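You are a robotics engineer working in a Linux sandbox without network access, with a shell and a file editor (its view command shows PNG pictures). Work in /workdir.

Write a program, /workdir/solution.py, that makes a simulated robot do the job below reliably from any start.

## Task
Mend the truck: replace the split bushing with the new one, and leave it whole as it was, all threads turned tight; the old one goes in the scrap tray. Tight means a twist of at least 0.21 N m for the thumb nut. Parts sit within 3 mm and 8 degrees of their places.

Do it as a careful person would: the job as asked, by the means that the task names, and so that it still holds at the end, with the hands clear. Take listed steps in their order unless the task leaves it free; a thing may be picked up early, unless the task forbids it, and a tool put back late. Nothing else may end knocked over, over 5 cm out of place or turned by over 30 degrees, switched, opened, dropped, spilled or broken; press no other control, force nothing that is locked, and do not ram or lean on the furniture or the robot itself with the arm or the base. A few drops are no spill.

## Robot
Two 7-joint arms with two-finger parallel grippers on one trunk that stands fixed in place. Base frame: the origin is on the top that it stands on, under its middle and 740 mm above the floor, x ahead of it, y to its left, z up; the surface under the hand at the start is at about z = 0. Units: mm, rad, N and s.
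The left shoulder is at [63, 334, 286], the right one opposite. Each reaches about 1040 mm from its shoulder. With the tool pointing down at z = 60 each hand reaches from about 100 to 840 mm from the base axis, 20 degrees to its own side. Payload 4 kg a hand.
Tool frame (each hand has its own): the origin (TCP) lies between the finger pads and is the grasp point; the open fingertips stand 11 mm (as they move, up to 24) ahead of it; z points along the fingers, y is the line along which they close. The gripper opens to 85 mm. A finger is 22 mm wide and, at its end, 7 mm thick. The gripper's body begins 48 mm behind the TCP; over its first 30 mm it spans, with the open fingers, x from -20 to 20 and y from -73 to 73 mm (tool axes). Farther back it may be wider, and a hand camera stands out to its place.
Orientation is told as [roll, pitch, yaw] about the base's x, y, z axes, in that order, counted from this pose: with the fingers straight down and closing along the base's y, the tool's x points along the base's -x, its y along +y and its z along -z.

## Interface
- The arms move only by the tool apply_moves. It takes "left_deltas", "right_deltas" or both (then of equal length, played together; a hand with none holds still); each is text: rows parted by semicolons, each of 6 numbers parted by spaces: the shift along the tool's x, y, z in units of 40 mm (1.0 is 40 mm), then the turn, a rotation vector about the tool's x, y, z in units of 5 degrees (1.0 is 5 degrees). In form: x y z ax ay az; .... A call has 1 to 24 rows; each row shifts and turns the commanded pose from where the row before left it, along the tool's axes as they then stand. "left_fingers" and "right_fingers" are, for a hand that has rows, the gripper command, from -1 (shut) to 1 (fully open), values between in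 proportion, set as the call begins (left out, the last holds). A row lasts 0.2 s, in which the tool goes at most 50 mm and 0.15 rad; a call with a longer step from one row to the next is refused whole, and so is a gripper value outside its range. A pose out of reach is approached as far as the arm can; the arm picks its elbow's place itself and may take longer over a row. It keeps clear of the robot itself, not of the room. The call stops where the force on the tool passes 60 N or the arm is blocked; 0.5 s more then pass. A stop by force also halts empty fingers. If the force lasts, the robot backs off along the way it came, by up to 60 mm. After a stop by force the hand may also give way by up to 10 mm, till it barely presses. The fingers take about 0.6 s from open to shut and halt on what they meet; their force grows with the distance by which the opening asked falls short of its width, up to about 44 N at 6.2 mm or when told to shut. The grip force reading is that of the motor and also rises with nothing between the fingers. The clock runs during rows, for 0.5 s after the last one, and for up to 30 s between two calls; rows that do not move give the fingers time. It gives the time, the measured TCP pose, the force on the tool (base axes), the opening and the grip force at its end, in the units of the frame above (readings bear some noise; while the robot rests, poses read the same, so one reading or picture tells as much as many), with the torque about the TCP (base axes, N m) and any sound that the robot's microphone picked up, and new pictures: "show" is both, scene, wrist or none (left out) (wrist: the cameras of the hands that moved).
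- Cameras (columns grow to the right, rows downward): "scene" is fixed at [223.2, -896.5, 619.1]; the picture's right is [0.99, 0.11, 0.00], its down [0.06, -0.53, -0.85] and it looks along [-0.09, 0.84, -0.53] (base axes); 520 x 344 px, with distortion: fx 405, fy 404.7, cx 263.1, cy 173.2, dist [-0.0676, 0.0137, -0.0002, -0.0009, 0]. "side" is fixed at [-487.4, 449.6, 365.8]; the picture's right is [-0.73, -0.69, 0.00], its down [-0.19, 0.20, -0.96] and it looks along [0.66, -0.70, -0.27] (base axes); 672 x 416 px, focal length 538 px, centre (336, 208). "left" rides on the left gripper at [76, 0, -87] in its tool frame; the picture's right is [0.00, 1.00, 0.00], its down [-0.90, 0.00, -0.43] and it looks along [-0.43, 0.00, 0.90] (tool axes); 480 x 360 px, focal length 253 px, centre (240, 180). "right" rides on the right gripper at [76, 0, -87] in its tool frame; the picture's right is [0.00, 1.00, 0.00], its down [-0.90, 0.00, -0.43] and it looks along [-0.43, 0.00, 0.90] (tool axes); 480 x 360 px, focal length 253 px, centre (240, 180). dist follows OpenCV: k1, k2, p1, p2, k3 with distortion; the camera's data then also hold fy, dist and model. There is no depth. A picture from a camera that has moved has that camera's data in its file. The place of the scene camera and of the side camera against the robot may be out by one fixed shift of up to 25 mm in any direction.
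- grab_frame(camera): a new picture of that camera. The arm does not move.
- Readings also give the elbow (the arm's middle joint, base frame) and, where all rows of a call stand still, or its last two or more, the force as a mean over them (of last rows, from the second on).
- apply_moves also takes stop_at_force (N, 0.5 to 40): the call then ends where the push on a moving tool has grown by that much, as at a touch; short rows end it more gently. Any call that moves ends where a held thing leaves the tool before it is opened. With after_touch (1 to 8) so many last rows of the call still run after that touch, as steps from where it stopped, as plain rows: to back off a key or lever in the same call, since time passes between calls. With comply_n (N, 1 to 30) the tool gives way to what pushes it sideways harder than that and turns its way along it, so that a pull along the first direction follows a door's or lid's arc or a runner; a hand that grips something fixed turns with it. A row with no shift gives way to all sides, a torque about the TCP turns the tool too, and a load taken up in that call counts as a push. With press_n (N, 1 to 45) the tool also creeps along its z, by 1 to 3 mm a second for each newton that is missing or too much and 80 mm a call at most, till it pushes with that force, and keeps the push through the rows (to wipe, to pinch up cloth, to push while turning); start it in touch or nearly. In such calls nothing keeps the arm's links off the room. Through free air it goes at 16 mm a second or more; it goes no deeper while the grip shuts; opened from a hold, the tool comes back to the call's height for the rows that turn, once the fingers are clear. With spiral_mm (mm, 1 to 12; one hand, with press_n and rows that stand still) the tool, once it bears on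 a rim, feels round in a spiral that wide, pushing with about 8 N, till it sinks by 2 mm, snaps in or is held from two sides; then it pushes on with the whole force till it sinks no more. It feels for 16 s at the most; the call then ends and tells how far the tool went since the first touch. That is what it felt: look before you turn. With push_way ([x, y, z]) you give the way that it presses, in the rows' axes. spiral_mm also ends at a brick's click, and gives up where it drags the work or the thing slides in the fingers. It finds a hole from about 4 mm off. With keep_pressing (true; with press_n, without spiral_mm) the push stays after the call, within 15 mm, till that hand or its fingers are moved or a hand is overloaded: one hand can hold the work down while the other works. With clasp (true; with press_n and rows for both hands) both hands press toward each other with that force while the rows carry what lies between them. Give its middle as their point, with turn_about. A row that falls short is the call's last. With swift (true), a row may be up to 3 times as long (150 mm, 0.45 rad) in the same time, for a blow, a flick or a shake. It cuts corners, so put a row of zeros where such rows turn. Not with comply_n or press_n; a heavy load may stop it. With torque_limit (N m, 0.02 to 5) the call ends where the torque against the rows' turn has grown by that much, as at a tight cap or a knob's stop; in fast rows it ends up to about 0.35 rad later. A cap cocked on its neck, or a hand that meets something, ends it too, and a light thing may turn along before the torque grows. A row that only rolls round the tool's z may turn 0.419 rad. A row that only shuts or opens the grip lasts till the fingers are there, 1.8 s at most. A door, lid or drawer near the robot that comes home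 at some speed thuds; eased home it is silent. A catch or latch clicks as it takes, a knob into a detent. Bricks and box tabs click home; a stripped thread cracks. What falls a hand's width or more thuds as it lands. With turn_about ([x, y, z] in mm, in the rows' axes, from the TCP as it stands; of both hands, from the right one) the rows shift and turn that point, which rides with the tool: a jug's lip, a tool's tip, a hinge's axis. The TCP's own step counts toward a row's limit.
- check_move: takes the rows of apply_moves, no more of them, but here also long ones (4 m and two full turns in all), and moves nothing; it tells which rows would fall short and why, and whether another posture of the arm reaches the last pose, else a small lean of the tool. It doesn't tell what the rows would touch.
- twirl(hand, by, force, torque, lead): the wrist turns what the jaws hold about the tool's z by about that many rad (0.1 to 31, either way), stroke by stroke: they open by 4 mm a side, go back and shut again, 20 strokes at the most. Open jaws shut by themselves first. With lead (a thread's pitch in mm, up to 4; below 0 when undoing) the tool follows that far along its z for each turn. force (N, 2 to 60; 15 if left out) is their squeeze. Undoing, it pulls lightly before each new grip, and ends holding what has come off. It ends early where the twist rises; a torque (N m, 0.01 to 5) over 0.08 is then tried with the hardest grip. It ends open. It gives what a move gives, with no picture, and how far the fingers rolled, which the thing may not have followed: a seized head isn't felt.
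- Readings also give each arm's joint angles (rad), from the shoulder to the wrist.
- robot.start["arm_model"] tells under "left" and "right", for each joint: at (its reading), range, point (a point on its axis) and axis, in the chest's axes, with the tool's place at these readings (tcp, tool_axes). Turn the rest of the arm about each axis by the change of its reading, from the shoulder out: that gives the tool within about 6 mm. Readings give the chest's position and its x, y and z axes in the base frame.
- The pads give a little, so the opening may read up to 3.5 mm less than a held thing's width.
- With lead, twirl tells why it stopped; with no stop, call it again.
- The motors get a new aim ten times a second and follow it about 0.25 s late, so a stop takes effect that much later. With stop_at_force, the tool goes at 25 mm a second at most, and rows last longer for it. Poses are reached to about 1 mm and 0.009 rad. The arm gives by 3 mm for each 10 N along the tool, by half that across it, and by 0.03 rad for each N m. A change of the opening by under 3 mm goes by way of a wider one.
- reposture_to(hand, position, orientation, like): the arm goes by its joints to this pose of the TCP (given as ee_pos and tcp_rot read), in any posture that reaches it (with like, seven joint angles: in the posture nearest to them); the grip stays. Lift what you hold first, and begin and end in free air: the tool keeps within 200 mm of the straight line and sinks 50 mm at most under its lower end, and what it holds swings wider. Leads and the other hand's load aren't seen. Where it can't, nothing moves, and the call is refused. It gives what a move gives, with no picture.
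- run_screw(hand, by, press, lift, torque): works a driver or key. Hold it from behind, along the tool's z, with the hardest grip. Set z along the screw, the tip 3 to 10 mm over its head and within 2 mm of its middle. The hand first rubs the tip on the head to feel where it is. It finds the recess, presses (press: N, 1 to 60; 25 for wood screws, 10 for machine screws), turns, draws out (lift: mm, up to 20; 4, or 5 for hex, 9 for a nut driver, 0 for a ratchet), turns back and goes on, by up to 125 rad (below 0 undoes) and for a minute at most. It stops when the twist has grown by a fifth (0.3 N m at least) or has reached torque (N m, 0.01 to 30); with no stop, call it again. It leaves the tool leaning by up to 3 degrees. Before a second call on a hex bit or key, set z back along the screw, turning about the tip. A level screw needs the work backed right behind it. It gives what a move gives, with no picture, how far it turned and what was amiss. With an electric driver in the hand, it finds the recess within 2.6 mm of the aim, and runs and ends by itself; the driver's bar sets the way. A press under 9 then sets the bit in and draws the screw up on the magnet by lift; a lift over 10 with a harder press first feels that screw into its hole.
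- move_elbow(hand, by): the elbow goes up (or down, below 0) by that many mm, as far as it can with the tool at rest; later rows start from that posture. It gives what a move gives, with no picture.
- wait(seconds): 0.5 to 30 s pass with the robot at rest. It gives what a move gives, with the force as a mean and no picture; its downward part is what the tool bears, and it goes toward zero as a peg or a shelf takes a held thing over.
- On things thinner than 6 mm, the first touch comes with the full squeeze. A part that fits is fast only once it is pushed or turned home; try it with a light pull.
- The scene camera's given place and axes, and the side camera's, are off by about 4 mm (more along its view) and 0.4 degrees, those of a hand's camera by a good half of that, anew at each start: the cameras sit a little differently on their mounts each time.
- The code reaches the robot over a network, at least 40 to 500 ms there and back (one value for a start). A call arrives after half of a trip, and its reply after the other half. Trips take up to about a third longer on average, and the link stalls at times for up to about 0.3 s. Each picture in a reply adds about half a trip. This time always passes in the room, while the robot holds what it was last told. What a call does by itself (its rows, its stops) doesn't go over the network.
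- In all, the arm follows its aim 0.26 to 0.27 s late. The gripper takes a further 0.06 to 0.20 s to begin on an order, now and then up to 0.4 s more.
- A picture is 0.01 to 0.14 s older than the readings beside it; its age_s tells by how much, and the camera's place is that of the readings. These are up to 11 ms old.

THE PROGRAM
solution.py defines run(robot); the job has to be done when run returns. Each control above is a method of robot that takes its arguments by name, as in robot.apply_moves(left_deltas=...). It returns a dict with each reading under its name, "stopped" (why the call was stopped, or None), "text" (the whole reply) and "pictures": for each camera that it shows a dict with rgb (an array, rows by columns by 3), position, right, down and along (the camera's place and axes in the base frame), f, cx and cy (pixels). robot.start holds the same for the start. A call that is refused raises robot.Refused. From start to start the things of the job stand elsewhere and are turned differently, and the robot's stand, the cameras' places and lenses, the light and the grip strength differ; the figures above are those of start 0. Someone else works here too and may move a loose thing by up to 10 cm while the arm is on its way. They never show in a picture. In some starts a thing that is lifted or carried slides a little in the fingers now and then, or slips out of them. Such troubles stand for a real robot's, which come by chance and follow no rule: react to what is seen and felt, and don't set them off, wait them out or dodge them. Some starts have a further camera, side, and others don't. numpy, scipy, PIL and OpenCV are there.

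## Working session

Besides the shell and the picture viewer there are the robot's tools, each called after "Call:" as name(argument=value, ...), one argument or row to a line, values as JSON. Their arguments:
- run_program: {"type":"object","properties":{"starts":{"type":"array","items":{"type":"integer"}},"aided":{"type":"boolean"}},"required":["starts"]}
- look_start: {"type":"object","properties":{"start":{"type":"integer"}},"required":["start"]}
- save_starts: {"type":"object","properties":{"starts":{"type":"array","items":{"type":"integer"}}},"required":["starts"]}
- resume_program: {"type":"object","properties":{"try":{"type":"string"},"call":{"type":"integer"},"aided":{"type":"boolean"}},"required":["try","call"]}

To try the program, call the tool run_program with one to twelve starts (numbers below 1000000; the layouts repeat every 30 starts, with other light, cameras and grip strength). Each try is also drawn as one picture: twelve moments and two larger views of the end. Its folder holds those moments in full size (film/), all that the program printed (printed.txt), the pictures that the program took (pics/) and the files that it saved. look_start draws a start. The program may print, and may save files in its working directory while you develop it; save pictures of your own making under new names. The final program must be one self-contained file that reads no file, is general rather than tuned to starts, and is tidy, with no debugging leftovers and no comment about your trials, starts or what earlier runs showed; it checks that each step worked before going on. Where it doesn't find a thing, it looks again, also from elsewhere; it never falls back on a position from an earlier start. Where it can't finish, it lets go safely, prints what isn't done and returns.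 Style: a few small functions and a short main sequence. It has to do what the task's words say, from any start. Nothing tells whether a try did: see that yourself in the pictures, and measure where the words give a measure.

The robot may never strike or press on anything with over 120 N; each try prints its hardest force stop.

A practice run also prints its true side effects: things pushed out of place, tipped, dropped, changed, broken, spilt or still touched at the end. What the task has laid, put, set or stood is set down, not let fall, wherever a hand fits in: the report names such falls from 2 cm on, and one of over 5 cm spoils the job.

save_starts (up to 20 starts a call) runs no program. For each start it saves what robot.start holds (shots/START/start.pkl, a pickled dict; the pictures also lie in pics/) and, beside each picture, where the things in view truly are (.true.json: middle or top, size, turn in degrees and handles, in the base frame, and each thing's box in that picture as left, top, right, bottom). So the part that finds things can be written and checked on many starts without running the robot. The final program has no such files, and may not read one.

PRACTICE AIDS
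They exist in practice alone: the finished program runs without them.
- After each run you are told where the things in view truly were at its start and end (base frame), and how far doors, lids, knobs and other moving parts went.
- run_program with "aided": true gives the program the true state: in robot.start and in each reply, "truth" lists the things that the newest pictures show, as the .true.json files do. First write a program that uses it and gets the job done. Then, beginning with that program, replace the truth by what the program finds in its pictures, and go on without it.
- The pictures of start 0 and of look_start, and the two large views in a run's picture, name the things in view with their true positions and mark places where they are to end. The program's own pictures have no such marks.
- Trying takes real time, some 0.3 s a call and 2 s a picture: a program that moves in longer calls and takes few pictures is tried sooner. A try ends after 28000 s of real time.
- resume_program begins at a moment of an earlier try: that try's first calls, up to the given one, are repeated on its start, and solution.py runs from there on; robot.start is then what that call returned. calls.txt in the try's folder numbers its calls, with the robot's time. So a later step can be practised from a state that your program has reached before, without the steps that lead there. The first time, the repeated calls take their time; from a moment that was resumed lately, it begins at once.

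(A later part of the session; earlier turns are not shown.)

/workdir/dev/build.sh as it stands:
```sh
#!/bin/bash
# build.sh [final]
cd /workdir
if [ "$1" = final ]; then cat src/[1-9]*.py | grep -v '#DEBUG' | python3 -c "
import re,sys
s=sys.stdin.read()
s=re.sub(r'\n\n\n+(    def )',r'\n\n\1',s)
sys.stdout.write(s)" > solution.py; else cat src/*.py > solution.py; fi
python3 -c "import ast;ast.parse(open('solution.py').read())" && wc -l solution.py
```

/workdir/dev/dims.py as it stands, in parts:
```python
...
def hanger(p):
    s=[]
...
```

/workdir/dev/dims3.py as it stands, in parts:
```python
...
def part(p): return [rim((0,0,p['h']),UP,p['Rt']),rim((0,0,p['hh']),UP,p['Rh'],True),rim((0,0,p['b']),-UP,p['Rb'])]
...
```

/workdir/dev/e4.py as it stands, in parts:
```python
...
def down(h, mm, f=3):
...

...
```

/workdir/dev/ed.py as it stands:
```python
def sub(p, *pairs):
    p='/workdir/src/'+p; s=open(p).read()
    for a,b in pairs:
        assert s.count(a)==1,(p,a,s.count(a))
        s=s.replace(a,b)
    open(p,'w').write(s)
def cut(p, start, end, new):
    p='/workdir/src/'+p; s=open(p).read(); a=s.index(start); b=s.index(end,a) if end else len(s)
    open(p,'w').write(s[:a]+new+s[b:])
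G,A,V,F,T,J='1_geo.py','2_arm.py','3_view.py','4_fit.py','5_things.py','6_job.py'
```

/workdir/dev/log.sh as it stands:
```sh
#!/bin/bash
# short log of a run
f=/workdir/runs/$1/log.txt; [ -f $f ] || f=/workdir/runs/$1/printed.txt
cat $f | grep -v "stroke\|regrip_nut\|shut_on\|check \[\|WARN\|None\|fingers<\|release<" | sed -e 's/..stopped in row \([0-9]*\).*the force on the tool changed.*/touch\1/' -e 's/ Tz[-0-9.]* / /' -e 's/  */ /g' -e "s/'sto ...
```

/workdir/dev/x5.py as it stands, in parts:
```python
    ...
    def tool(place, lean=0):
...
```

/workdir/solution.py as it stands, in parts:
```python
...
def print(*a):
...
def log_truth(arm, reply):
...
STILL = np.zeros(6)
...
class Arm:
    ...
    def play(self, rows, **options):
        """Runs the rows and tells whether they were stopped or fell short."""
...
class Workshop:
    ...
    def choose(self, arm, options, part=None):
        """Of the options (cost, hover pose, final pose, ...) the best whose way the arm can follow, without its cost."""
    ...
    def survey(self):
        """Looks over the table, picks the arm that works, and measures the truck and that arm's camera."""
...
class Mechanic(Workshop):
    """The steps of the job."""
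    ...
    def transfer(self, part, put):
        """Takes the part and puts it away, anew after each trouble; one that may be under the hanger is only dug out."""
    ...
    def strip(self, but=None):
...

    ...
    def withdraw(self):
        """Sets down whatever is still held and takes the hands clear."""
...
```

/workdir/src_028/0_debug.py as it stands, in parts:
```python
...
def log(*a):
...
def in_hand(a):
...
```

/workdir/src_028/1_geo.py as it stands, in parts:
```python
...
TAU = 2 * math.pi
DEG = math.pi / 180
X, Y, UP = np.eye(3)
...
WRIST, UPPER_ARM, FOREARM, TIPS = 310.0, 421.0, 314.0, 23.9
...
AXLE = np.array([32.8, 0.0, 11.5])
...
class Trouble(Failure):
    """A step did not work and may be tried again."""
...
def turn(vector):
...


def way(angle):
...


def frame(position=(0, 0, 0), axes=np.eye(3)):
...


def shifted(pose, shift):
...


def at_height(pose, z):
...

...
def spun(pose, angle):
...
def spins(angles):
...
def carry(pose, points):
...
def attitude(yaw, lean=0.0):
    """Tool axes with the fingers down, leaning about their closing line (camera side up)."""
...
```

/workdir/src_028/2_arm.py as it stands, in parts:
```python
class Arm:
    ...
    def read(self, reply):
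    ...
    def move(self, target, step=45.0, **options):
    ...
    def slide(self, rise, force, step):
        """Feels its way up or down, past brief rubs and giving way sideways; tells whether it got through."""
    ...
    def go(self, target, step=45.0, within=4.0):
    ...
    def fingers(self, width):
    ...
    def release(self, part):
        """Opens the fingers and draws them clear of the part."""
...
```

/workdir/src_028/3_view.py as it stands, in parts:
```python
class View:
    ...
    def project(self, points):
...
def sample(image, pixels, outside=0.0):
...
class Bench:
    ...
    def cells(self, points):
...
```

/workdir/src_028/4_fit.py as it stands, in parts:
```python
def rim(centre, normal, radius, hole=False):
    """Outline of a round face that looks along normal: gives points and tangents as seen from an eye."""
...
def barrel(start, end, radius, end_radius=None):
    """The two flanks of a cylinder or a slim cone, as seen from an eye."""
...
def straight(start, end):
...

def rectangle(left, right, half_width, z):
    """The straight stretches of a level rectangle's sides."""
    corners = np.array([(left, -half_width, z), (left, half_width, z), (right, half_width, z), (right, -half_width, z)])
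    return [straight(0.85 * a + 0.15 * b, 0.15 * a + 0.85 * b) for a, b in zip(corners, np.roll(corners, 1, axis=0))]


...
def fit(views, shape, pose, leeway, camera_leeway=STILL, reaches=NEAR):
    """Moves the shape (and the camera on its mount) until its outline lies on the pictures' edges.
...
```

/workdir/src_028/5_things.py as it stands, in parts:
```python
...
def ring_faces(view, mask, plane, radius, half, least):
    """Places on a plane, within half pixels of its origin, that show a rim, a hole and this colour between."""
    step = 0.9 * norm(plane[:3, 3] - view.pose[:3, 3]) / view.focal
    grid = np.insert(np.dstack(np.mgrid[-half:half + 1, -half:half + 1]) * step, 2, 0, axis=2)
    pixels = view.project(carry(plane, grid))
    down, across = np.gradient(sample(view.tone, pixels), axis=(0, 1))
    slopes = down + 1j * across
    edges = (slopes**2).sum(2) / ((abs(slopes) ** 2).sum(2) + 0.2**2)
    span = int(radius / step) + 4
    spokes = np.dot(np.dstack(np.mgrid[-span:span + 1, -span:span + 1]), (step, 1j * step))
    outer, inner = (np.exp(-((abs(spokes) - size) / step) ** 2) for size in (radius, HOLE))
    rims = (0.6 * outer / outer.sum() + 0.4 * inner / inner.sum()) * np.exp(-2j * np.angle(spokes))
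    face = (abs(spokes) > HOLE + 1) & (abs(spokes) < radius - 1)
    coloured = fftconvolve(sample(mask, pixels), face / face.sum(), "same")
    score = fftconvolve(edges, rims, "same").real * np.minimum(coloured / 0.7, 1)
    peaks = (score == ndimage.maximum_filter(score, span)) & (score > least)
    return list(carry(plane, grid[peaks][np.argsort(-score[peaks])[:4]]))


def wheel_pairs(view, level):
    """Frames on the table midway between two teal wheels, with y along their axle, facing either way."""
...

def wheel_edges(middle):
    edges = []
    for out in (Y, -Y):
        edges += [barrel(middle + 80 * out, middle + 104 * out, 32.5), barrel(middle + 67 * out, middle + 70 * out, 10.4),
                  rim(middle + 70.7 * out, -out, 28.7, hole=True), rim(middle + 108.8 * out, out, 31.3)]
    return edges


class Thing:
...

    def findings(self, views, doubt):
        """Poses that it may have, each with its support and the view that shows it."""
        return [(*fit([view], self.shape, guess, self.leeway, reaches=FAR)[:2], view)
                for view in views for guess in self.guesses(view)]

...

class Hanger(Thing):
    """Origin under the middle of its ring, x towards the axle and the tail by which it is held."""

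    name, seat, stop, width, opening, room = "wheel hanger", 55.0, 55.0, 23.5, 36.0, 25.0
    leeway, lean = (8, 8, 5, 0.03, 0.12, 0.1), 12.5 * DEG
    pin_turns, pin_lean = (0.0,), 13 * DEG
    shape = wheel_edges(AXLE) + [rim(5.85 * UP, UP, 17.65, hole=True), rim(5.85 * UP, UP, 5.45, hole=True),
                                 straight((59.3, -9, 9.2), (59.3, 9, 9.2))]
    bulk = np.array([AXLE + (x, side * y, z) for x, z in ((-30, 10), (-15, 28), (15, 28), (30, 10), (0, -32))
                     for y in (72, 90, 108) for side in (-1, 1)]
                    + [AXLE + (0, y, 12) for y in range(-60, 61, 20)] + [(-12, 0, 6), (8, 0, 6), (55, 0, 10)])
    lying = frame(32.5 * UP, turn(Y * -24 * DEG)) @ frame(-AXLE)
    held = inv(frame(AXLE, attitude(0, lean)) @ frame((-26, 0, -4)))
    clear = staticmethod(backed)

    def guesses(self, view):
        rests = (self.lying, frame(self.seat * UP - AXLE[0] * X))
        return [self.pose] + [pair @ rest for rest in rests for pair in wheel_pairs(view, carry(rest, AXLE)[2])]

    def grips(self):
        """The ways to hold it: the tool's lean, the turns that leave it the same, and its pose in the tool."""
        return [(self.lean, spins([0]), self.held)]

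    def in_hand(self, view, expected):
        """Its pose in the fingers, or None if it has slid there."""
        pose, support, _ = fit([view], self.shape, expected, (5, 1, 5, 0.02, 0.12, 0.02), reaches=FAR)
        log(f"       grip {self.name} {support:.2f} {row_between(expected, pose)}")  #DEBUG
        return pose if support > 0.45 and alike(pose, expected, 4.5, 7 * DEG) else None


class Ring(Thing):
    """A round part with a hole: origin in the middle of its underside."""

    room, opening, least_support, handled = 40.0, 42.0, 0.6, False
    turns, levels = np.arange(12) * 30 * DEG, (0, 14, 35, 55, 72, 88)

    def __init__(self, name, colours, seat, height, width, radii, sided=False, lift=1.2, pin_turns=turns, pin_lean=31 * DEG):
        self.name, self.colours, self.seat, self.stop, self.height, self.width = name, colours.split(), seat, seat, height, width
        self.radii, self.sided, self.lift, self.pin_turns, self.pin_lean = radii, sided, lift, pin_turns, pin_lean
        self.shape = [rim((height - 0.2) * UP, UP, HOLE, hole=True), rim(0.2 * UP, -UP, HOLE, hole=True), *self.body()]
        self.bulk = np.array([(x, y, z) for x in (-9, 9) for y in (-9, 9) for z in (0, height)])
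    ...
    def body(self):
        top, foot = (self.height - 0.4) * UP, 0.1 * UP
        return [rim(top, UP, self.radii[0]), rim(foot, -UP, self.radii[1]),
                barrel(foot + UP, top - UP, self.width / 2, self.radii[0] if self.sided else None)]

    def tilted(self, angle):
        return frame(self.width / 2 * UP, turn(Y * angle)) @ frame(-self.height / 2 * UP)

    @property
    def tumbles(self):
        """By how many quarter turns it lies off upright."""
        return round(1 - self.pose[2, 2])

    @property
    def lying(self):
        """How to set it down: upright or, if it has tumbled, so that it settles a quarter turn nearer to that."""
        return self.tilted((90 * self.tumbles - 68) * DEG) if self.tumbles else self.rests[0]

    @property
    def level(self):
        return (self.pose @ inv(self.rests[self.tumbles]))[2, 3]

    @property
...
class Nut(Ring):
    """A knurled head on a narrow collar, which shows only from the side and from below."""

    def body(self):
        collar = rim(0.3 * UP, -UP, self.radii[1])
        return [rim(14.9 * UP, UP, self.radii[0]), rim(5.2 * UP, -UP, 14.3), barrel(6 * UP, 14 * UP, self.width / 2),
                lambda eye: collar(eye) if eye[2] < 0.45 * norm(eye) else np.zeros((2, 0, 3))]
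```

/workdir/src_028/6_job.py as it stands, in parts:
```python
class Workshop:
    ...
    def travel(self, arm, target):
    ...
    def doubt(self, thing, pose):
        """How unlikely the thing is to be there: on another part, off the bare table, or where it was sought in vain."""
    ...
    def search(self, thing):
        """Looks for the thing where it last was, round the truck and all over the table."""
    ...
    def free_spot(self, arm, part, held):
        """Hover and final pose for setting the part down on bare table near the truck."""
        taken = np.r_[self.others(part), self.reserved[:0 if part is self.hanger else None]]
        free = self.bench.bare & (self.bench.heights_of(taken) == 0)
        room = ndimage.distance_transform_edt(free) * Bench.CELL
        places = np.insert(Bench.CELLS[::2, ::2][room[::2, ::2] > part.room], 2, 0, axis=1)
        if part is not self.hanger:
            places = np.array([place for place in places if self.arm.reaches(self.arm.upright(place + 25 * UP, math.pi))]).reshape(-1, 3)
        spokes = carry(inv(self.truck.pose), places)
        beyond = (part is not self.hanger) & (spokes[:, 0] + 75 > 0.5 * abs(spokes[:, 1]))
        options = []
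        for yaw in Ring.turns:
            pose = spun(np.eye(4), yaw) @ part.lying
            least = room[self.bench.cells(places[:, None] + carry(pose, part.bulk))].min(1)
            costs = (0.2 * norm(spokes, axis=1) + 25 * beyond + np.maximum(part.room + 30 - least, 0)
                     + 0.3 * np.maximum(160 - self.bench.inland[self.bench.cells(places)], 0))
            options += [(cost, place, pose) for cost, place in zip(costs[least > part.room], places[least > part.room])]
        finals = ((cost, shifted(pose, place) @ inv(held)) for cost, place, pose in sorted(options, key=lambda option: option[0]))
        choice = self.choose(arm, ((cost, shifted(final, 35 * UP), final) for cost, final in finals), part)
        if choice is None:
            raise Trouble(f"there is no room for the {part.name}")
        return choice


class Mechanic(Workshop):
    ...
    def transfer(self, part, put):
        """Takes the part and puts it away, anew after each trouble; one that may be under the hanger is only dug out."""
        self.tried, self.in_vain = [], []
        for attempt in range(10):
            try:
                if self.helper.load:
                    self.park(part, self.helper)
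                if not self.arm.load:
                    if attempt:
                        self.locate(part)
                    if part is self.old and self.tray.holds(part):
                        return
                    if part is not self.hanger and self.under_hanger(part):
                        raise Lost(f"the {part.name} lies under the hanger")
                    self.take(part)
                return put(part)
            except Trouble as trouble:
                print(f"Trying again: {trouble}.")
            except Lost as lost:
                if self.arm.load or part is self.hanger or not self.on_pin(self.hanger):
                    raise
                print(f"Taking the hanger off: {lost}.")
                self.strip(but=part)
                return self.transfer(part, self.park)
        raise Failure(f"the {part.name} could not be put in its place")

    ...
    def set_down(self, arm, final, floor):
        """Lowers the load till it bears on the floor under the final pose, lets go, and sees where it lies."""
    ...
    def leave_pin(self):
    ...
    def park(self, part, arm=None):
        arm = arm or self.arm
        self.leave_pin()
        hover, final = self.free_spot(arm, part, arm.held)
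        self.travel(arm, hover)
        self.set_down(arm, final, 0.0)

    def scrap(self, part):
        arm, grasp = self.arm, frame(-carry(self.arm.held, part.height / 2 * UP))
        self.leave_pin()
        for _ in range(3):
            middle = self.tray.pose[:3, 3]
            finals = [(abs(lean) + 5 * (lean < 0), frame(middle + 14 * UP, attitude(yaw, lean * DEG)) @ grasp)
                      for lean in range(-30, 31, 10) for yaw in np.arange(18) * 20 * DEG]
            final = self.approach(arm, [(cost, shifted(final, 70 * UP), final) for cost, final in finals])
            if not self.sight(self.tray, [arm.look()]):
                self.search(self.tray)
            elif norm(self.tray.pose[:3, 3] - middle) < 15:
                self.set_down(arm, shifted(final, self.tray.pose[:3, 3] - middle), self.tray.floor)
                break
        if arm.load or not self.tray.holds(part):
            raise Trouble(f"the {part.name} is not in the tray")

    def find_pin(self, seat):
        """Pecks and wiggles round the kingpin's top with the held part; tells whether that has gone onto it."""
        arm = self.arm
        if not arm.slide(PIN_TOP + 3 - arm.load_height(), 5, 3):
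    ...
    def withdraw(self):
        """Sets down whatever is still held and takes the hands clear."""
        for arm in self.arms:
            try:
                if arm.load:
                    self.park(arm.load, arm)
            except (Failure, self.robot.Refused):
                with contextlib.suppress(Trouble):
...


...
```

```bash
cd /workdir && cat > dev/e30.py <<'E'
exec(open('/workdir/dev/ed.py').read())
sub(F, ('''def rectangle(left''','''def underneath(edge):
    """An edge that shows only from the side and from below."""
    return lambda eye: edge(eye) if eye[2] < 0.45 * norm(eye) else np.zeros((2, 0, 3))


def rectangle(left'''))
sub(T, ('''        collar = rim(0.3 * UP, -UP, self.radii[1])
''',''),
 ('''                lambda eye: collar(eye) if eye[2] < 0.45 * norm(eye) else np.zeros((2, 0, 3))]''','''                underneath(rim(0.3 * UP, -UP, self.radii[1]))]'''),
 ('''"""A knurled head on a narrow collar, which shows only from the side and from below."""''','''"""A knurled head on a narrow collar."""'''),
 ('''    step = 0.9 * norm(plane[:3, 3] - view.pose[:3, 3]) / view.focal
''','''    step = 0.9 * norm(plane[:3, 3] - view.pose[:3, 3]) / view.focal
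    if step > radius / 2:
        return []
'''),
 ('''    def findings(self, views, doubt):
        """Poses that it may have,''','''    @property
    def footprint(self):
        """Points over the room that it needs to be set down."""
        return carry(self.lying, self.bulk)

    def findings(self, views, doubt):
        """Poses that it may have,'''),
 ('''def wheel_edges(middle):''','''def pitch_of(pose):
    return math.atan2(-pose[2, 0], pose[2, 2])


def rolled(pose, pivot, angle):
    """The pose turned about its own y, through a point of its own."""
    return pose @ frame(pivot, turn(Y * angle)) @ frame(-pivot)


def wheel_edges(middle):'''))
cut(T,'class Hanger(Thing):','    def in_hand(self, view, expected):','''class Hanger(Thing):
    """Origin under the middle of its ring, x towards the axle and the tail by which it is held.

    After a fall it may lie rolled about its axle by any angle; then it is held by its ring.
    """

    name, seat, stop, room = "wheel hanger", 55.0, 55.0, 25.0
    leeway, lean = (8, 8, 5, 0.03, 0.12, 0.1), 12.5 * DEG
    pin_turns, pin_lean = (0.0,), 13 * DEG
    ring, on_wheels, dangling = 3 * UP, frame(32.5 * UP - AXLE), 104 * DEG
    middle = ([rim(3 * UP + 2.85 * face, face, radius, hole=True) for face in (UP, -UP) for radius in (17.65, 5.45)]
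              + [underneath(barrel((52, 0, -2), (52, 0, -18), 5.8)), underneath(rim((52, 0, -20.7), -UP, 4, hole=True)),
                 straight((59.3, -9, 9.2), (59.3, 9, 9.2))])
    shape = wheel_edges(AXLE) + middle
    solid = np.array([3 * UP + 12 * way(i * TAU / 12) for i in range(12)] + [(52, 0, z) for z in range(-18, 7, 4)])
    bulk = np.array([AXLE + (x, side * y, z) for x, z in ((-30, 10), (-15, 28), (15, 28), (30, 10), (0, -32))
                     for y in (72, 90, 108) for side in (-1, 1)]
                    + [AXLE + (0, y, 12) for y in range(-60, 61, 20)] + [(-12, 0, 6), (8, 0, 6), (55, 0, 10)])
    resting = rolled(on_wheels, AXLE, -24 * DEG)
    held = inv(frame(AXLE, attitude(0, lean)) @ frame((-26, 0, -4)))
    clear = staticmethod(backed)

    @property
    def tumbles(self):
        return self.pose[2, 2] < 0.6

    @property
    def width(self):
        return 35.3 if self.tumbles else 23.5

    @property
    def opening(self):
        return 52.0 if self.tumbles else 36.0

    @property
    def lying(self):
        return rolled(self.on_wheels, AXLE, self.dangling) if self.tumbles else self.resting

    @property
    def footprint(self):
        runs = (0, 40, 80) if self.tumbles else (0,)
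        return np.concatenate([carry(self.lying, self.bulk) - run * X for run in runs])

    def guesses(self, view):
        rests = (self.resting, frame(self.seat * UP - AXLE[0] * X))
        return [self.pose] + [pair @ rest for rest in rests for pair in wheel_pairs(view, carry(rest, AXLE)[2])]

    def fit_middle(self, views, guess):
        """The fit of ring, tail and pivot alone, marked down where the table shows through them."""
        pose, support, _ = fit(views, self.middle, guess, (2, 1, 2, 0, 0.05, 0), reaches=(5, 3, 2, 1.5))
        gaps = [sample(view.table, view.project(carry(pose, self.solid))) for view in views]
        return pose, support - np.mean(gaps)

    def findings(self, views, doubt):
        """The wheels tell where its axle lies; off the kingpin, all angles about that are tried."""
        found = super().findings(views, doubt)
        pose, support, view = max(found, key=lambda result: result[1] - doubt(result[0]), default=(None, 0.0, None))
        if support < self.least_support or carry(pose, AXLE)[2] > 58:
            return found
        axle = pose @ frame(AXLE, turn(Y * -pitch_of(pose)))
        fits = [self.fit_middle(views, rolled(spun(axle, flip) @ frame(-AXLE), AXLE, pitch * DEG))
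                for flip in (0, math.pi) for pitch in np.r_[-24:1:8, 72:235:8]]
        best, rating = max(fits, key=lambda result: result[1])
        log(f"       roll {pitch_of(pose) / DEG:.0f} {self.fit_middle(views, pose)[1]:.2f} best {pitch_of(best) / DEG:.0f} {rating:.2f}")  #DEBUG
        if rating > self.fit_middle(views, pose)[1] + 0.08:
            pose = fit(views, self.shape, best, (2, 2, 2, 0.03, 0.03, 0.03))[0]
        return [(pose, support, view)]

    def grips(self):
        """The ways to hold it: the tool's lean, the turns that leave it the same, and its pose in the tool."""
        if not self.tumbles:
            return [(self.lean, spins([0]), self.held)]
        ring, yaw = carry(self.pose, self.ring), math.atan2(-self.pose[0, 1], self.pose[1, 1])
        tools = [at_height(frame(ring, attitude(yaw + flip)), max(ring[2] + 10, TIPS + 2)) for flip in (0, math.pi)]
        return [(0.0, spins([0]), inv(tool) @ self.pose) for tool in tools]

''')
sub(J, ('''            pose = spun(np.eye(4), yaw) @ part.lying
            least = room[self.bench.cells(places[:, None] + carry(pose, part.bulk))].min(1)
            costs = (0.2 * norm(spokes, axis=1) + 25 * beyond + np.maximum(part.room + 30 - least, 0)
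                     + 0.3 * np.maximum(160 - self.bench.inland[self.bench.cells(places)], 0))
''','''            pose = spun(np.eye(4), yaw) @ part.lying
            least = room[self.bench.cells(places[:, None] + part.footprint @ turn(UP * yaw).T)].min(1)
            costs = drawbacks + np.maximum(part.room + 30 - least, 0)
'''),
('''        options = []
        for yaw in Ring.turns:''','''        to_feet = np.min([norm((places - each.shoulder)[:, :2], axis=1) for each in self.arms], axis=0)
        drawbacks = (0.2 * norm(spokes, axis=1) + 25 * beyond + 0.4 * np.maximum(230 - to_feet, 0)
                     + 0.3 * np.maximum(160 - self.bench.inland[self.bench.cells(places)], 0))
        options = []
        for yaw in Ring.turns:'''),
('''        arm = arm or self.arm
        self.leave_pin()
        hover, final = self.free_spot(arm, part, arm.held)
        self.travel(arm, hover)
        self.set_down(arm, final, 0.0)
''','''        arm = arm or self.arm
        if part is self.hanger and part.tumbles:
            return self.turn_over(arm, part)
        self.leave_pin()
        hover, final = self.free_spot(arm, part, arm.held)
        self.travel(arm, hover)
        self.set_down(arm, final, 0.0)

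    def turn_over(self, arm, hanger):
        """Lets the hanger dangle by its ring, stands it on its wheels and draws it over till it lies right."""
        arm.held = rolled(arm.held, hanger.ring, hanger.dangling - pitch_of(arm.pose @ arm.held))
        arm.go(at_height(arm.aim, max(arm.position[2], 110)), 10)
        hover, final = self.free_spot(arm, hanger, arm.held)
        self.tried.append(final)
        self.travel(arm, hover)
        arm.fingers(hanger.width - 3.3)
        if arm.slide(-46, 3, 4) or arm.position[2] > final[2, 3] + 12:
            arm.go(hover, 15)
            raise Trouble(f"the {hanger.name} does not come to stand on its wheels")
        back, stand = -(final @ arm.held @ inv(hanger.lying))[:3, 0], arm.aim
        for run, drop in ((40, 2), (70, 8), (90, 24), (96, 42)):
            arm.move(shifted(stand, run * back - drop * UP), 8)
        arm.release(hanger)
        self.search(hanger)
'''),
('''                if self.helper.load:
                    self.park(part, self.helper)
''','''                for arm in self.arms:
                    if arm.load and (arm is self.helper or part.tumbles):
                        self.park(part, arm)
'''))
E
python3 dev/e30.py && bash dev/build.sh && cat dev/x4.py | head -40; grep -n "" runs/031_start120/calls.txt | sed -n '222,240p' | tr '\n' ';'
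```

```text
1513 solution.py


RNG = None
SEEN = {}


def truth_of(name):
    return SEEN.get(name)


_look = Arm.look
def look(self):
    reply = self.robot.grab_frame(camera=self.side)
    log_truth(self, reply)
    for t in reply.get("truth", []):
        SEEN[t["name"]] = t
    return View(reply["pictures"][self.side], self.camera_error)
Arm.look = look

_play = Arm.play
def play(self, rows, **options):
    fuse = getattr(self, "fuse", None)
    if fuse is not None and self.load and not options and np.any(rows):
        pose = self.aim
        for i, row in enumerate(rows):
            for part_of in (0.33, 0.66, 1.0):
                here = pose @ step_of(row * part_of)
                if fuse(here @ self.held):
                    self.fuse = None
                    _play(self, list(rows[:i]) + [row * part_of, STILL])
                    width = self.load.width
                    log("   DROP", self.load.name, (self.pose @ self.held)[:3, 3].round())
                    SEEN.pop(self.load.name, None)
                    self.fingers(width + 5)
                    self.fingers(width - 9)
                    raise Trouble("drop went unnoticed")
            pose = pose @ step_of(row)
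    return _play(self, rows, **options)
Arm.play = play

222:222 421.2 s apply_moves;223:223 422.4 s apply_moves;224:224 422.7 s grab_frame;225:225 424.4 s apply_moves;226:226 427.3 s apply_moves;227:227 428.7 s apply_moves;228:228 430.9 s apply_moves;229:229 431.2 s check_move;230:230 433.4 s apply_moves;231:231 435.4 s apply_moves;232:232 437.2 s apply_moves;233:233 437.5 s check_move;234:234 439.1 s apply_moves;235:235 440.9 s apply_moves;236:236 441.2 s grab_frame;237:237 441.7 s check_move;238:238 444.9 s apply_moves;239:239 445.2 s grab_frame;240:240 445.6 s check_move;
```

```bash
cd /workdir && cat > dev/x7.py <<'E'


def tumble(job, run_out):
    arm, h = job.arm, job.hanger
    keep = h.pose
    ring, yaw = carry(h.pose, h.ring), math.atan2(-h.pose[0, 1], h.pose[1, 1])
    tools = [at_height(frame(ring, attitude(yaw + f)), 26) for f in (0, math.pi)]
    hover, tool = job.choose(arm, [(0, shifted(t, 60 * UP), t) for t in tools], h)
    job.travel(arm, hover); arm.fingers(52); arm.go(tool, 10, within=1); arm.fingers(26)
    arm.go(at_height(shifted(arm.aim, 25 * way(yaw)), 70), 10)
    arm.go(at_height(shifted(arm.aim, -30 * way(yaw)), 100), 10); arm.fingers(32); arm.play([STILL] * 3)
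    arm.slide(-40, 3, 4); stand = arm.aim
    for a in np.linspace(0, run_out, 5)[1:] * DEG:
        arm.move(shifted(stand, (32.5 * a + 34 * math.sin(a) + 8) * way(yaw) - min(34 * (1 - math.cos(a)), 46) * UP), 8)
    arm.fingers(52); arm.move(shifted(arm.aim, 60 * UP))
    r = job.robot.grab_frame(camera=arm.side); log_truth(arm, r)
    print("tumbled to", [(t["centre"], t["tilt"]) for t in r["truth"] if t["name"] == "wheel hanger"])


def run(robot):
    job = Mechanic(robot)
    try:
        job.survey(); job.strip()
        seed = int(abs(robot.start["left_ee_pos"][0] * 10 + job.new.pose[0, 3])) % 4
        tumble(job, (0, 45, 85, 125)[seed])
        t0 = job.arm.reply["time"]
        log("== put on wheel hanger")
        job.transfer(job.hanger, job.mount)
        print("mounted in", job.arm.reply["time"] - t0)
    except (Failure, robot.Refused) as failure:
        print("Stopped", failure)
    job.withdraw()
E
cat src/*.py dev/x7.py > solution.py
```

```text
(no output)
```

Call:
run_program(
  starts=[120,121,142,115,123,104],
  aided=true,
)

```text
start 120: the program ran to its end; ended at 629 s after 339 calls; force stops 0; side effects: none; picture: runs/033_start120/film.png
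truly, at the start (base frame, mm): new bushing middle [31.0, -220.0, 8.0], turned 78.0 degrees; wheel hanger middle [164.0, -150.0, 67.0], turned -90.0 degrees; cone bushing middle [140.0, -150.0, 67.0], turned -90.0 degrees; thick washer middle [140.0, -150.0, 76.0], turned -90.0 degrees; thumb nut middle [140.0, -150.0, 87.0], turned -90.0 degrees; split bushing middle [140.0, -150.0, 48.0], turned -90.0 degrees; truck scrap top [120.0, 180.0, 4.0], turned -90.0 degrees; leaflet middle [478.0, -199.0, 133.0], turned -73.0 degrees; peg board middle [160.0, -500.0, 11.0], turned -90.0 degrees; sun stick middle [460.0, 190.0, 9.0], turned -179.0 degrees
truly, at the end (base frame, mm): new bushing middle [31.0, -220.0, 8.0], turned 78.0 degrees; wheel hanger middle [165.0, -150.0, 66.0], turned -90.0 degrees; cone bushing middle [20.0, -141.0, 6.0], turned -89.0 degrees; thick washer middle [160.0, 40.0, 3.0], turned -120.0 degrees; thumb nut middle [260.0, 39.0, 8.0], turned 168.0 degrees; split bushing middle [140.0, -150.0, 48.0], turned -90.0 degrees; truck scrap top [120.0, 180.0, 4.0], turned -90.0 degrees; leaflet middle [478.0, -199.0, 133.0], turned -73.0 degrees; peg board middle [160.0, -500.0, 11.0], turned -90.0 degrees; scrap tray middle [120.0, 180.0, 14.0], turned -90.0 degrees
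tumbled to [([309.0, -220.0, 39.0], 135)]
Trying again: the wheel hanger has slid in the fingers.
mounted in 277.0

start 121: the program ran to its end; ended at 517 s after 244 calls; force stops 0; side effects: none; picture: runs/033_start121/film.png
truly, at the start (base frame, mm): new bushing middle [257.0, -289.0, 8.0], turned -90.0 degrees; wheel hanger middle [164.0, -150.0, 67.0], turned -90.0 degrees; cone bushing middle [140.0, -150.0, 67.0], turned -90.0 degrees; thick washer middle [140.0, -150.0, 76.0], turned -90.0 degrees; thumb nut middle [140.0, -150.0, 87.0], turned -90.0 degrees; split bushing middle [140.0, -150.0, 48.0], turned -90.0 degrees; truck scrap top [120.0, 180.0, 4.0], turned -90.0 degrees; leaflet middle [462.0, -243.0, 133.0], turned -86.0 degrees; sun stick middle [460.0, 190.0, 9.0], turned -179.0 degrees; peg board middle [160.0, -500.0, 11.0], turned -90.0 degrees
truly, at the end (base frame, mm): new bushing middle [257.0, -289.0, 8.0], turned -90.0 degrees; wheel hanger middle [165.0, -150.0, 66.0], turned -90.0 degrees; cone bushing middle [321.0, 360.0, 6.0], turned 1.0 degrees; thick washer middle [401.0, 60.0, 3.0], turned -58.0 degrees; thumb nut middle [160.0, 42.0, 8.0], turned 20.0 degrees; split bushing middle [140.0, -150.0, 48.0], turned -90.0 degrees; truck scrap top [120.0, 180.0, 4.0], turned -90.0 degrees; leaflet middle [462.0, -243.0, 133.0], turned -86.0 degrees; scrap tray middle [120.0, 180.0, 14.0], turned -90.0 degrees; peg board middle [160.0, -500.0, 11.0], turned -90.0 degrees
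tumbled to [([342.0, 120.0, 34.0], 171)]
mounted in 105.39999999999998

start 142: the program ran to its end; ended at 701 s after 430 calls; force stops 0; side effects: none; picture: runs/033_start142/film.png
truly, at the start (base frame, mm): new bushing middle [211.0, -436.0, 18.0], turned 8.0 degrees; wheel hanger middle [164.0, -150.0, 67.0], turned -90.0 degrees; cone bushing middle [140.0, -150.0, 67.0], turned -90.0 degrees; thick washer middle [140.0, -150.0, 76.0], turned -90.0 degrees; thumb nut middle [140.0, -150.0, 87.0], turned -90.0 degrees; truck scrap top [120.0, 180.0, 4.0], turned -90.0 degrees; leaflet middle [489.0, -159.0, 133.0], turned -93.0 degrees; peg board middle [196.0, -502.0, 11.0], turned -99.0 degrees
truly, at the end (base frame, mm): new bushing middle [211.0, -436.0, 18.0], turned 8.0 degrees; wheel hanger middle [316.0, 330.0, 31.0], turned 142.0 degrees; cone bushing middle [300.0, -241.0, 6.0], turned -178.0 degrees; thick washer middle [260.0, 140.0, 3.0], turned -13.0 degrees; thumb nut middle [160.0, 39.0, 8.0], turned 18.0 degrees; split bushing middle [140.0, -150.0, 48.0], turned -90.0 degrees; truck scrap top [120.0, 180.0, 4.0], turned -90.0 degrees; leaflet middle [489.0, -159.0, 133.0], turned -93.0 degrees; peg board middle [196.0, -502.0, 11.0], turned -99.0 degrees; sun stick middle [460.0, 190.0, 9.0], turned -179.0 degrees
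Trying again: the thick washer has slipped out of the fingers.
tumbled to [([302.0, -57.0, 41.0], 99)]
Trying again: the fingers have missed the wheel hanger.
Trying again: no hand gets at the wheel hanger.
Trying again: no hand gets at the wheel hanger.
Stopped the wheel hanger is nowhere to be seen

start 115: the program ran to its end; ended at 558 s after 278 calls; force stops 0; side effects: none; picture: runs/033_start115/film.png
truly, at the start (base frame, mm): new bushing middle [435.0, -553.0, 8.0], turned -26.0 degrees; wheel hanger middle [328.0, -379.0, 67.0], turned -45.0 degrees; cone bushing middle [311.0, -396.0, 67.0], turned -45.0 degrees; thick washer middle [311.0, -396.0, 76.0], turned -45.0 degrees; thumb nut middle [311.0, -396.0, 87.0], turned -45.0 degrees; split bushing middle [311.0, -396.0, 48.0], turned -45.0 degrees; truck scrap top [64.0, -177.0, 4.0], turned -45.0 degrees; leaflet middle [510.0, -138.0, 133.0], turned -54.0 degrees; peg board middle [573.0, -629.0, 11.0], turned -45.0 degrees; sun stick middle [297.0, 71.0, 9.0], turned -134.0 degrees
truly, at the end (base frame, mm): new bushing middle [435.0, -553.0, 8.0], turned -26.0 degrees; wheel hanger middle [329.0, -378.0, 66.0], turned -45.0 degrees; cone bushing middle [300.0, -181.0, 6.0], turned 32.0 degrees; thick washer middle [239.0, -500.0, 3.0], turned -59.0 degrees; thumb nut middle [320.0, -539.0, 8.0], turned 175.0 degrees; split bushing middle [311.0, -396.0, 48.0], turned -45.0 degrees; truck scrap top [64.0, -177.0, 4.0], turned -45.0 degrees; leaflet middle [510.0, -138.0, 133.0], turned -54.0 degrees; sun stick middle [297.0, 71.0, 9.0], turned -134.0 degrees; scrap tray middle [64.0, -177.0, 14.0], turned -45.0 degrees; peg board middle [573.0, -629.0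, 11.0], turned -45.0 degrees
tumbled to [([601.0, -458.0, 40.0], 117)]
mounted in 165.60000000000002

start 123: the program ran to its end; ended at 429 s after 249 calls; force stops 0; side effects: none; picture: runs/033_start123/film.png
truly, at the start (base frame, mm): new bushing middle [422.0, -604.0, 18.0], turned 107.0 degrees; wheel hanger middle [293.0, -344.0, 67.0], turned -45.0 degrees; cone bushing middle [276.0, -361.0, 67.0], turned -45.0 degrees; thick washer middle [276.0, -361.0, 76.0], turned -45.0 degrees; thumb nut middle [276.0, -361.0, 87.0], turned -45.0 degrees; split bushing middle [276.0, -361.0, 48.0], turned -45.0 degrees; truck scrap top [28.0, -141.0, 4.0], turned -45.0 degrees; leaflet middle [453.0, -138.0, 133.0], turned -59.0 degrees; peg board middle [407.0, -597.0, 11.0], turned -44.0 degrees; sun stick middle [262.0, 106.0, 9.0], turned -134.0 degrees
truly, at the end (base frame, mm): new bushing middle [422.0, -604.0, 18.0], turned 107.0 degrees; wheel hanger middle [293.0, -343.0, 66.0], turned -45.0 degrees; cone bushing middle [541.0, -680.0, 6.0], turned -59.0 degrees; thick washer middle [220.0, -139.0, 3.0], turned 29.0 degrees; thumb nut middle [280.0, -500.0, 8.0], turned 148.0 degrees; split bushing middle [276.0, -360.0, 48.0], turned -45.0 degrees; truck scrap top [28.0, -141.0, 4.0], turned -45.0 degrees; leaflet middle [453.0, -138.0, 133.0], turned -59.0 degrees; sun stick middle [262.0, 106.0, 9.0], turned -134.0 degrees; peg board middle [407.0, -597.0, 11.0], turned -44.0 degrees; scrap tray middle [28.0, -141.0, 14.0], turned -45.0 degrees
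tumbled to [([585.0, -492.0, 39.0], 135)]
mounted in 96.69999999999999

start 104: the program ran to its end; ended at 1809 s after 1254 calls; force stops 0; side effects: none; picture: runs/033_start104/film.png
truly, at the start (base frame, mm): new bushing middle [501.0, -612.0, 18.0], turned -57.0 degrees; wheel hanger middle [363.0, -414.0, 67.0], turned -45.0 degrees; cone bushing middle [346.0, -431.0, 67.0], turned -45.0 degrees; thick washer middle [346.0, -431.0, 76.0], turned -45.0 degrees; thumb nut middle [346.0, -431.0, 87.0], turned -45.0 degrees; split bushing middle [346.0, -431.0, 48.0], turned -45.0 degrees; truck scrap top [99.0, -212.0, 4.0], turned -45.0 degrees; leaflet middle [559.0, -229.0, 133.0], turned -53.0 degrees; sun stick middle [332.0, 35.0, 9.0], turned -134.0 degrees; peg board middle [460.0, -643.0, 11.0], turned -29.0 degrees
truly, at the end (base frame, mm): new bushing middle [501.0, -612.0, 18.0], turned -57.0 degrees; wheel hanger middle [737.0, -573.0, 41.0], turned 30.0 degrees; cone bushing middle [301.0, -220.0, 6.0], turned 1.0 degrees; thick washer middle [240.0, -499.0, 3.0], turned -61.0 degrees; thumb nut middle [300.0, -560.0, 8.0], turned 157.0 degrees; split bushing middle [347.0, -432.0, 48.0], turned -45.0 degrees; truck scrap top [99.0, -212.0, 4.0], turned -45.0 degrees; sun stick middle [332.0, 35.0, 9.0], turned -134.0 degrees; peg board middle [460.0, -643.0, 11.0], turned -29.0 degrees; leaflet middle [559.0, -229.0, 133.0], turned -53.0 degrees
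tumbled to [([621.0, -594.0, 41.0], 81)]
Trying again: no hand gets at the wheel hanger.
Trying again: no hand gets at the wheel hanger.
Trying again: no hand gets at the wheel hanger.
Trying again: no hand gets at the wheel hanger.
Trying again: no hand gets at the wheel hanger.
Trying again: no hand gets at the wheel hanger.
Trying again: no hand gets at the wheel hanger.
Trying again: the wheel hanger does not stay where it was seen.
Trying again: the wheel hanger does not stay where it was seen.
Trying again: no hand gets at the wheel hanger.
Stopped the wheel hanger could not be put in its place
```

```bash
cd /workdir; bash dev/log.sh 033_start142 | sed -n '/tumbled to/,$p' | grep -v '^[0-9. ]*travel\|^[0-9. ]*settle' | cut -c1-170 | sed -e 's/look .*\(hanger[^ ]* [^ ]* [^ ]*\).*/look \1/' | head -75
```

```text
!! tumbled to [([302.0, -57.0, 41.0], 99)]
== put on wheel hanger
 chosen, cost 25, clash 0 0 top 161 legs 3 way 0
 look hanger[302, -57, 41]y-90t99
 roll -29 -0.33 best 69 0.69
 find wheel hanger in 1: [0.67] [281.1 -57.6 59.3] [-1.8 69.4 -1.6]
 chosen, cost 100, clash 0 0 top 130 legs 3 way 0
 look hanger[302, -57, 41]y-90t99
 roll 68 0.55 best 73 0.49
 find wheel hanger in 1: [0.7] [278.3 -58.2 57.4] [ 0.7 68.5 0.8]
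 401.6 pick<take l 3 [281.1 -59.9 102.5] e[ 0.7 -1. -0. ] y0.0 t1.2 F[-0.2 0.3 0.3] w52.5 
 402.7 pick<take l 2 [280.8 -59.2 103.7] e[ 0.4 -0.3 1.2] y0.0 t1.3 F[ 1.2 -1.1 0. ] w52.5 
 403.8 pick<take l 2 [280.4 -58.6 102.9] e[0. 0.3 0.4] y0.0 t1.2 F[-0.2 1.2 0. ] w52.5 
 406.5 pick<take l 10 [280.7 -58.2 67.8] e[-0.2 0.2 -0.7] y0.5 t1.2 F[ 0.1 -1.1 -0.3] w52.5 
!! Trying again: the fingers have missed the wheel hanger.
 look hanger[302, -57, 41]y-90t99
 look hanger[302, -57, 41]y-90t99
 look hanger[302, -57, 41]y-90t99
 roll -16 0.03 best 99 0.61
 find wheel hanger in 3: [0.74] [294.3 -57.9 65.8] [179.8 81.5 179.9]
 chosen, cost 345, clash 160 160 top 230 legs 3 way 0
 look hanger[302, -57, 41]y-90t99
 roll 98 0.75 best 99 0.72
 find wheel hanger in 1: [0.77] [294.3 -57.5 65.8] [-178.6 81.7 -178.5]
 442.3 pick<take l 3 [296.7 -56.7 110. ] e[-0.5 0.6 0.6] y-179.8 t0.2 F[-0.1 -0.4 -0.1] w52.1 
 445.1 pick<take l 10 [296.4 -56.6 75.1] e[-0.9 0.8 -0.3] y-179.8 t0.2 F[ 0. 0.5 -0.9] w52.1 
 448.5 slide<pick l 7 [297.3 -56.4 99.5] e[ 0.6 0.9 -0.8] y-179.8 t0.2 F[-0.5 -0.4 -4.7] w35.5 H[ 5.6 -0.5 34.5]t99 
 449.6 turn_over<park l 2 [297.4 -57. 110.6] e[0.5 0.1 0.6] y-179.8 t0.2 F[ 0.7 -0.4 -5.1] w35.5 H[ 5.5 -0.1 34.6]t99 
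 chosen, cost 113, clash 0 0 top 231 legs 3 way -0
 463.7 slide<turn_over l 13 [280.6 261. 75.3] e[-0.1 0.5 10. ] y59.7 t0.3 F[-0.5 0.1 -3.4] w35.5 H[ 5.5 -0.4 34.3]t99 touch11
 464.7 slide<turn_over l 4 [280.8 261.1 75.3] e[ 0.4 0.1 10. ] y59.8 t0.3 F[ 1.2 -0.1 -2.8] w35.5 H[ 5.6 -0.2 34.3]t99 touch2
 466.8 turn_over<park l 7 [300.2 296.5 75. ] e[-0.6 0.8 1.7] y59.9 t0.3 F[ 1.6 -0.7 -0.6] w35.5 H[ 7.6 0.3 34. ]t93 
 468.5 turn_over<park l 5 [316.5 321.1 70.1] e[ 0.7 -0.6 2.8] y59.8 t0.2 F[-1.4 -0.6 5.7] w35.5 H[17.8 0.5 27.1]t67 
 470.3 turn_over<park l 5 [329.5 339.6 55.5] e[3.7 0.6 4.2] y59.8 t0.4 F[2.7 0.6 6.1] w35.2 H[24.3 2.8 10.4]t40 
 471.8 turn_over<park l 4 [329.9 345. 35. ] e[1.1 0.8 1.7] y59.8 t0.1 F[ 0.3 1.3 -0.1] w35.2 H[24.4 4.2 -3. ]t12 
 look hanger[316, 330, 31]y142t9
 look hanger[316, 330, 31]y142t9
 roll -9 0.97 best -13 0.96
 find wheel hanger in 2: [0.9] [329.9 347.2 14.9] [ -0. -9.1 -128.1]
!! Trying again: no hand gets at the wheel hanger.
 look hanger[316, 330, 31]y142t9
 look hanger[316, 330, 31]y142t9
 roll -22 0.15 best -9 0.95
 find wheel hanger in 2: [0.43] [330.1 347.3 14.9] [ -0. -9.2 -128. ]
!! Trying again: no hand gets at the wheel hanger.
 look hanger[316, 330, 31]y142t9
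 look hanger[316, 330, 31]y142t9
 roll -22 0.13 best -13 0.96
 find wheel hanger in 2: [0.16] [329.9 347.1 15.1] [ -0. -9.5 -128. ]
 look hanger[316, 330, 31]y142t9
 look hanger[316, 330, 31]y142t9
 look hanger[316, 330, 31]y142t9
 look hanger[316, 330, 31]y142t9
 roll -33 0.43 best -8 0.96
 find wheel hanger in 4: [0.15] [329.7 347.1 15.4] [ -0. -8.9 -128. ]
 look hanger[316, 330, 31]y142t9
 look hanger[316, 330, 31]y142t9
 look hanger[316, 330, 31]y142t9
 look hanger[316, 330, 31]y142t9
 find wheel hanger in 4: [-0.56, -0.56, -0.56, -0.56] [330.1 347.3 14.9] [ -0. -9.2 -128. ]
 look hanger[316, 330, 31]y142t9
 look hanger[316, 330, 31]y142t9
 look hanger[316, 330, 31]y142t9
 look hanger[316, 330, 31]y142t9
 roll -12 0.74 best -143 0.79
 find wheel hanger in 4: [0.0] [327.6 347.9 12.9] [ -2. -11.7 -124.1]
 look hanger[316, 330, 31]y142t9
 look hanger[316, 330, 31]y142t9
 look hanger[316, 330, 31]y142t9
 look hanger[316, 330, 31]y142t9
 roll -29 0.53 best -9 0.93
 find wheel hanger in 4: [0.19] [330.6 346.7 15.1] [ 0.2 -9. -128.2]
 look hanger[316, 330, 31]y142t9
 look hanger[316, 330, 31]y142t9
 look hanger[316, 330, 31]y142t9
```

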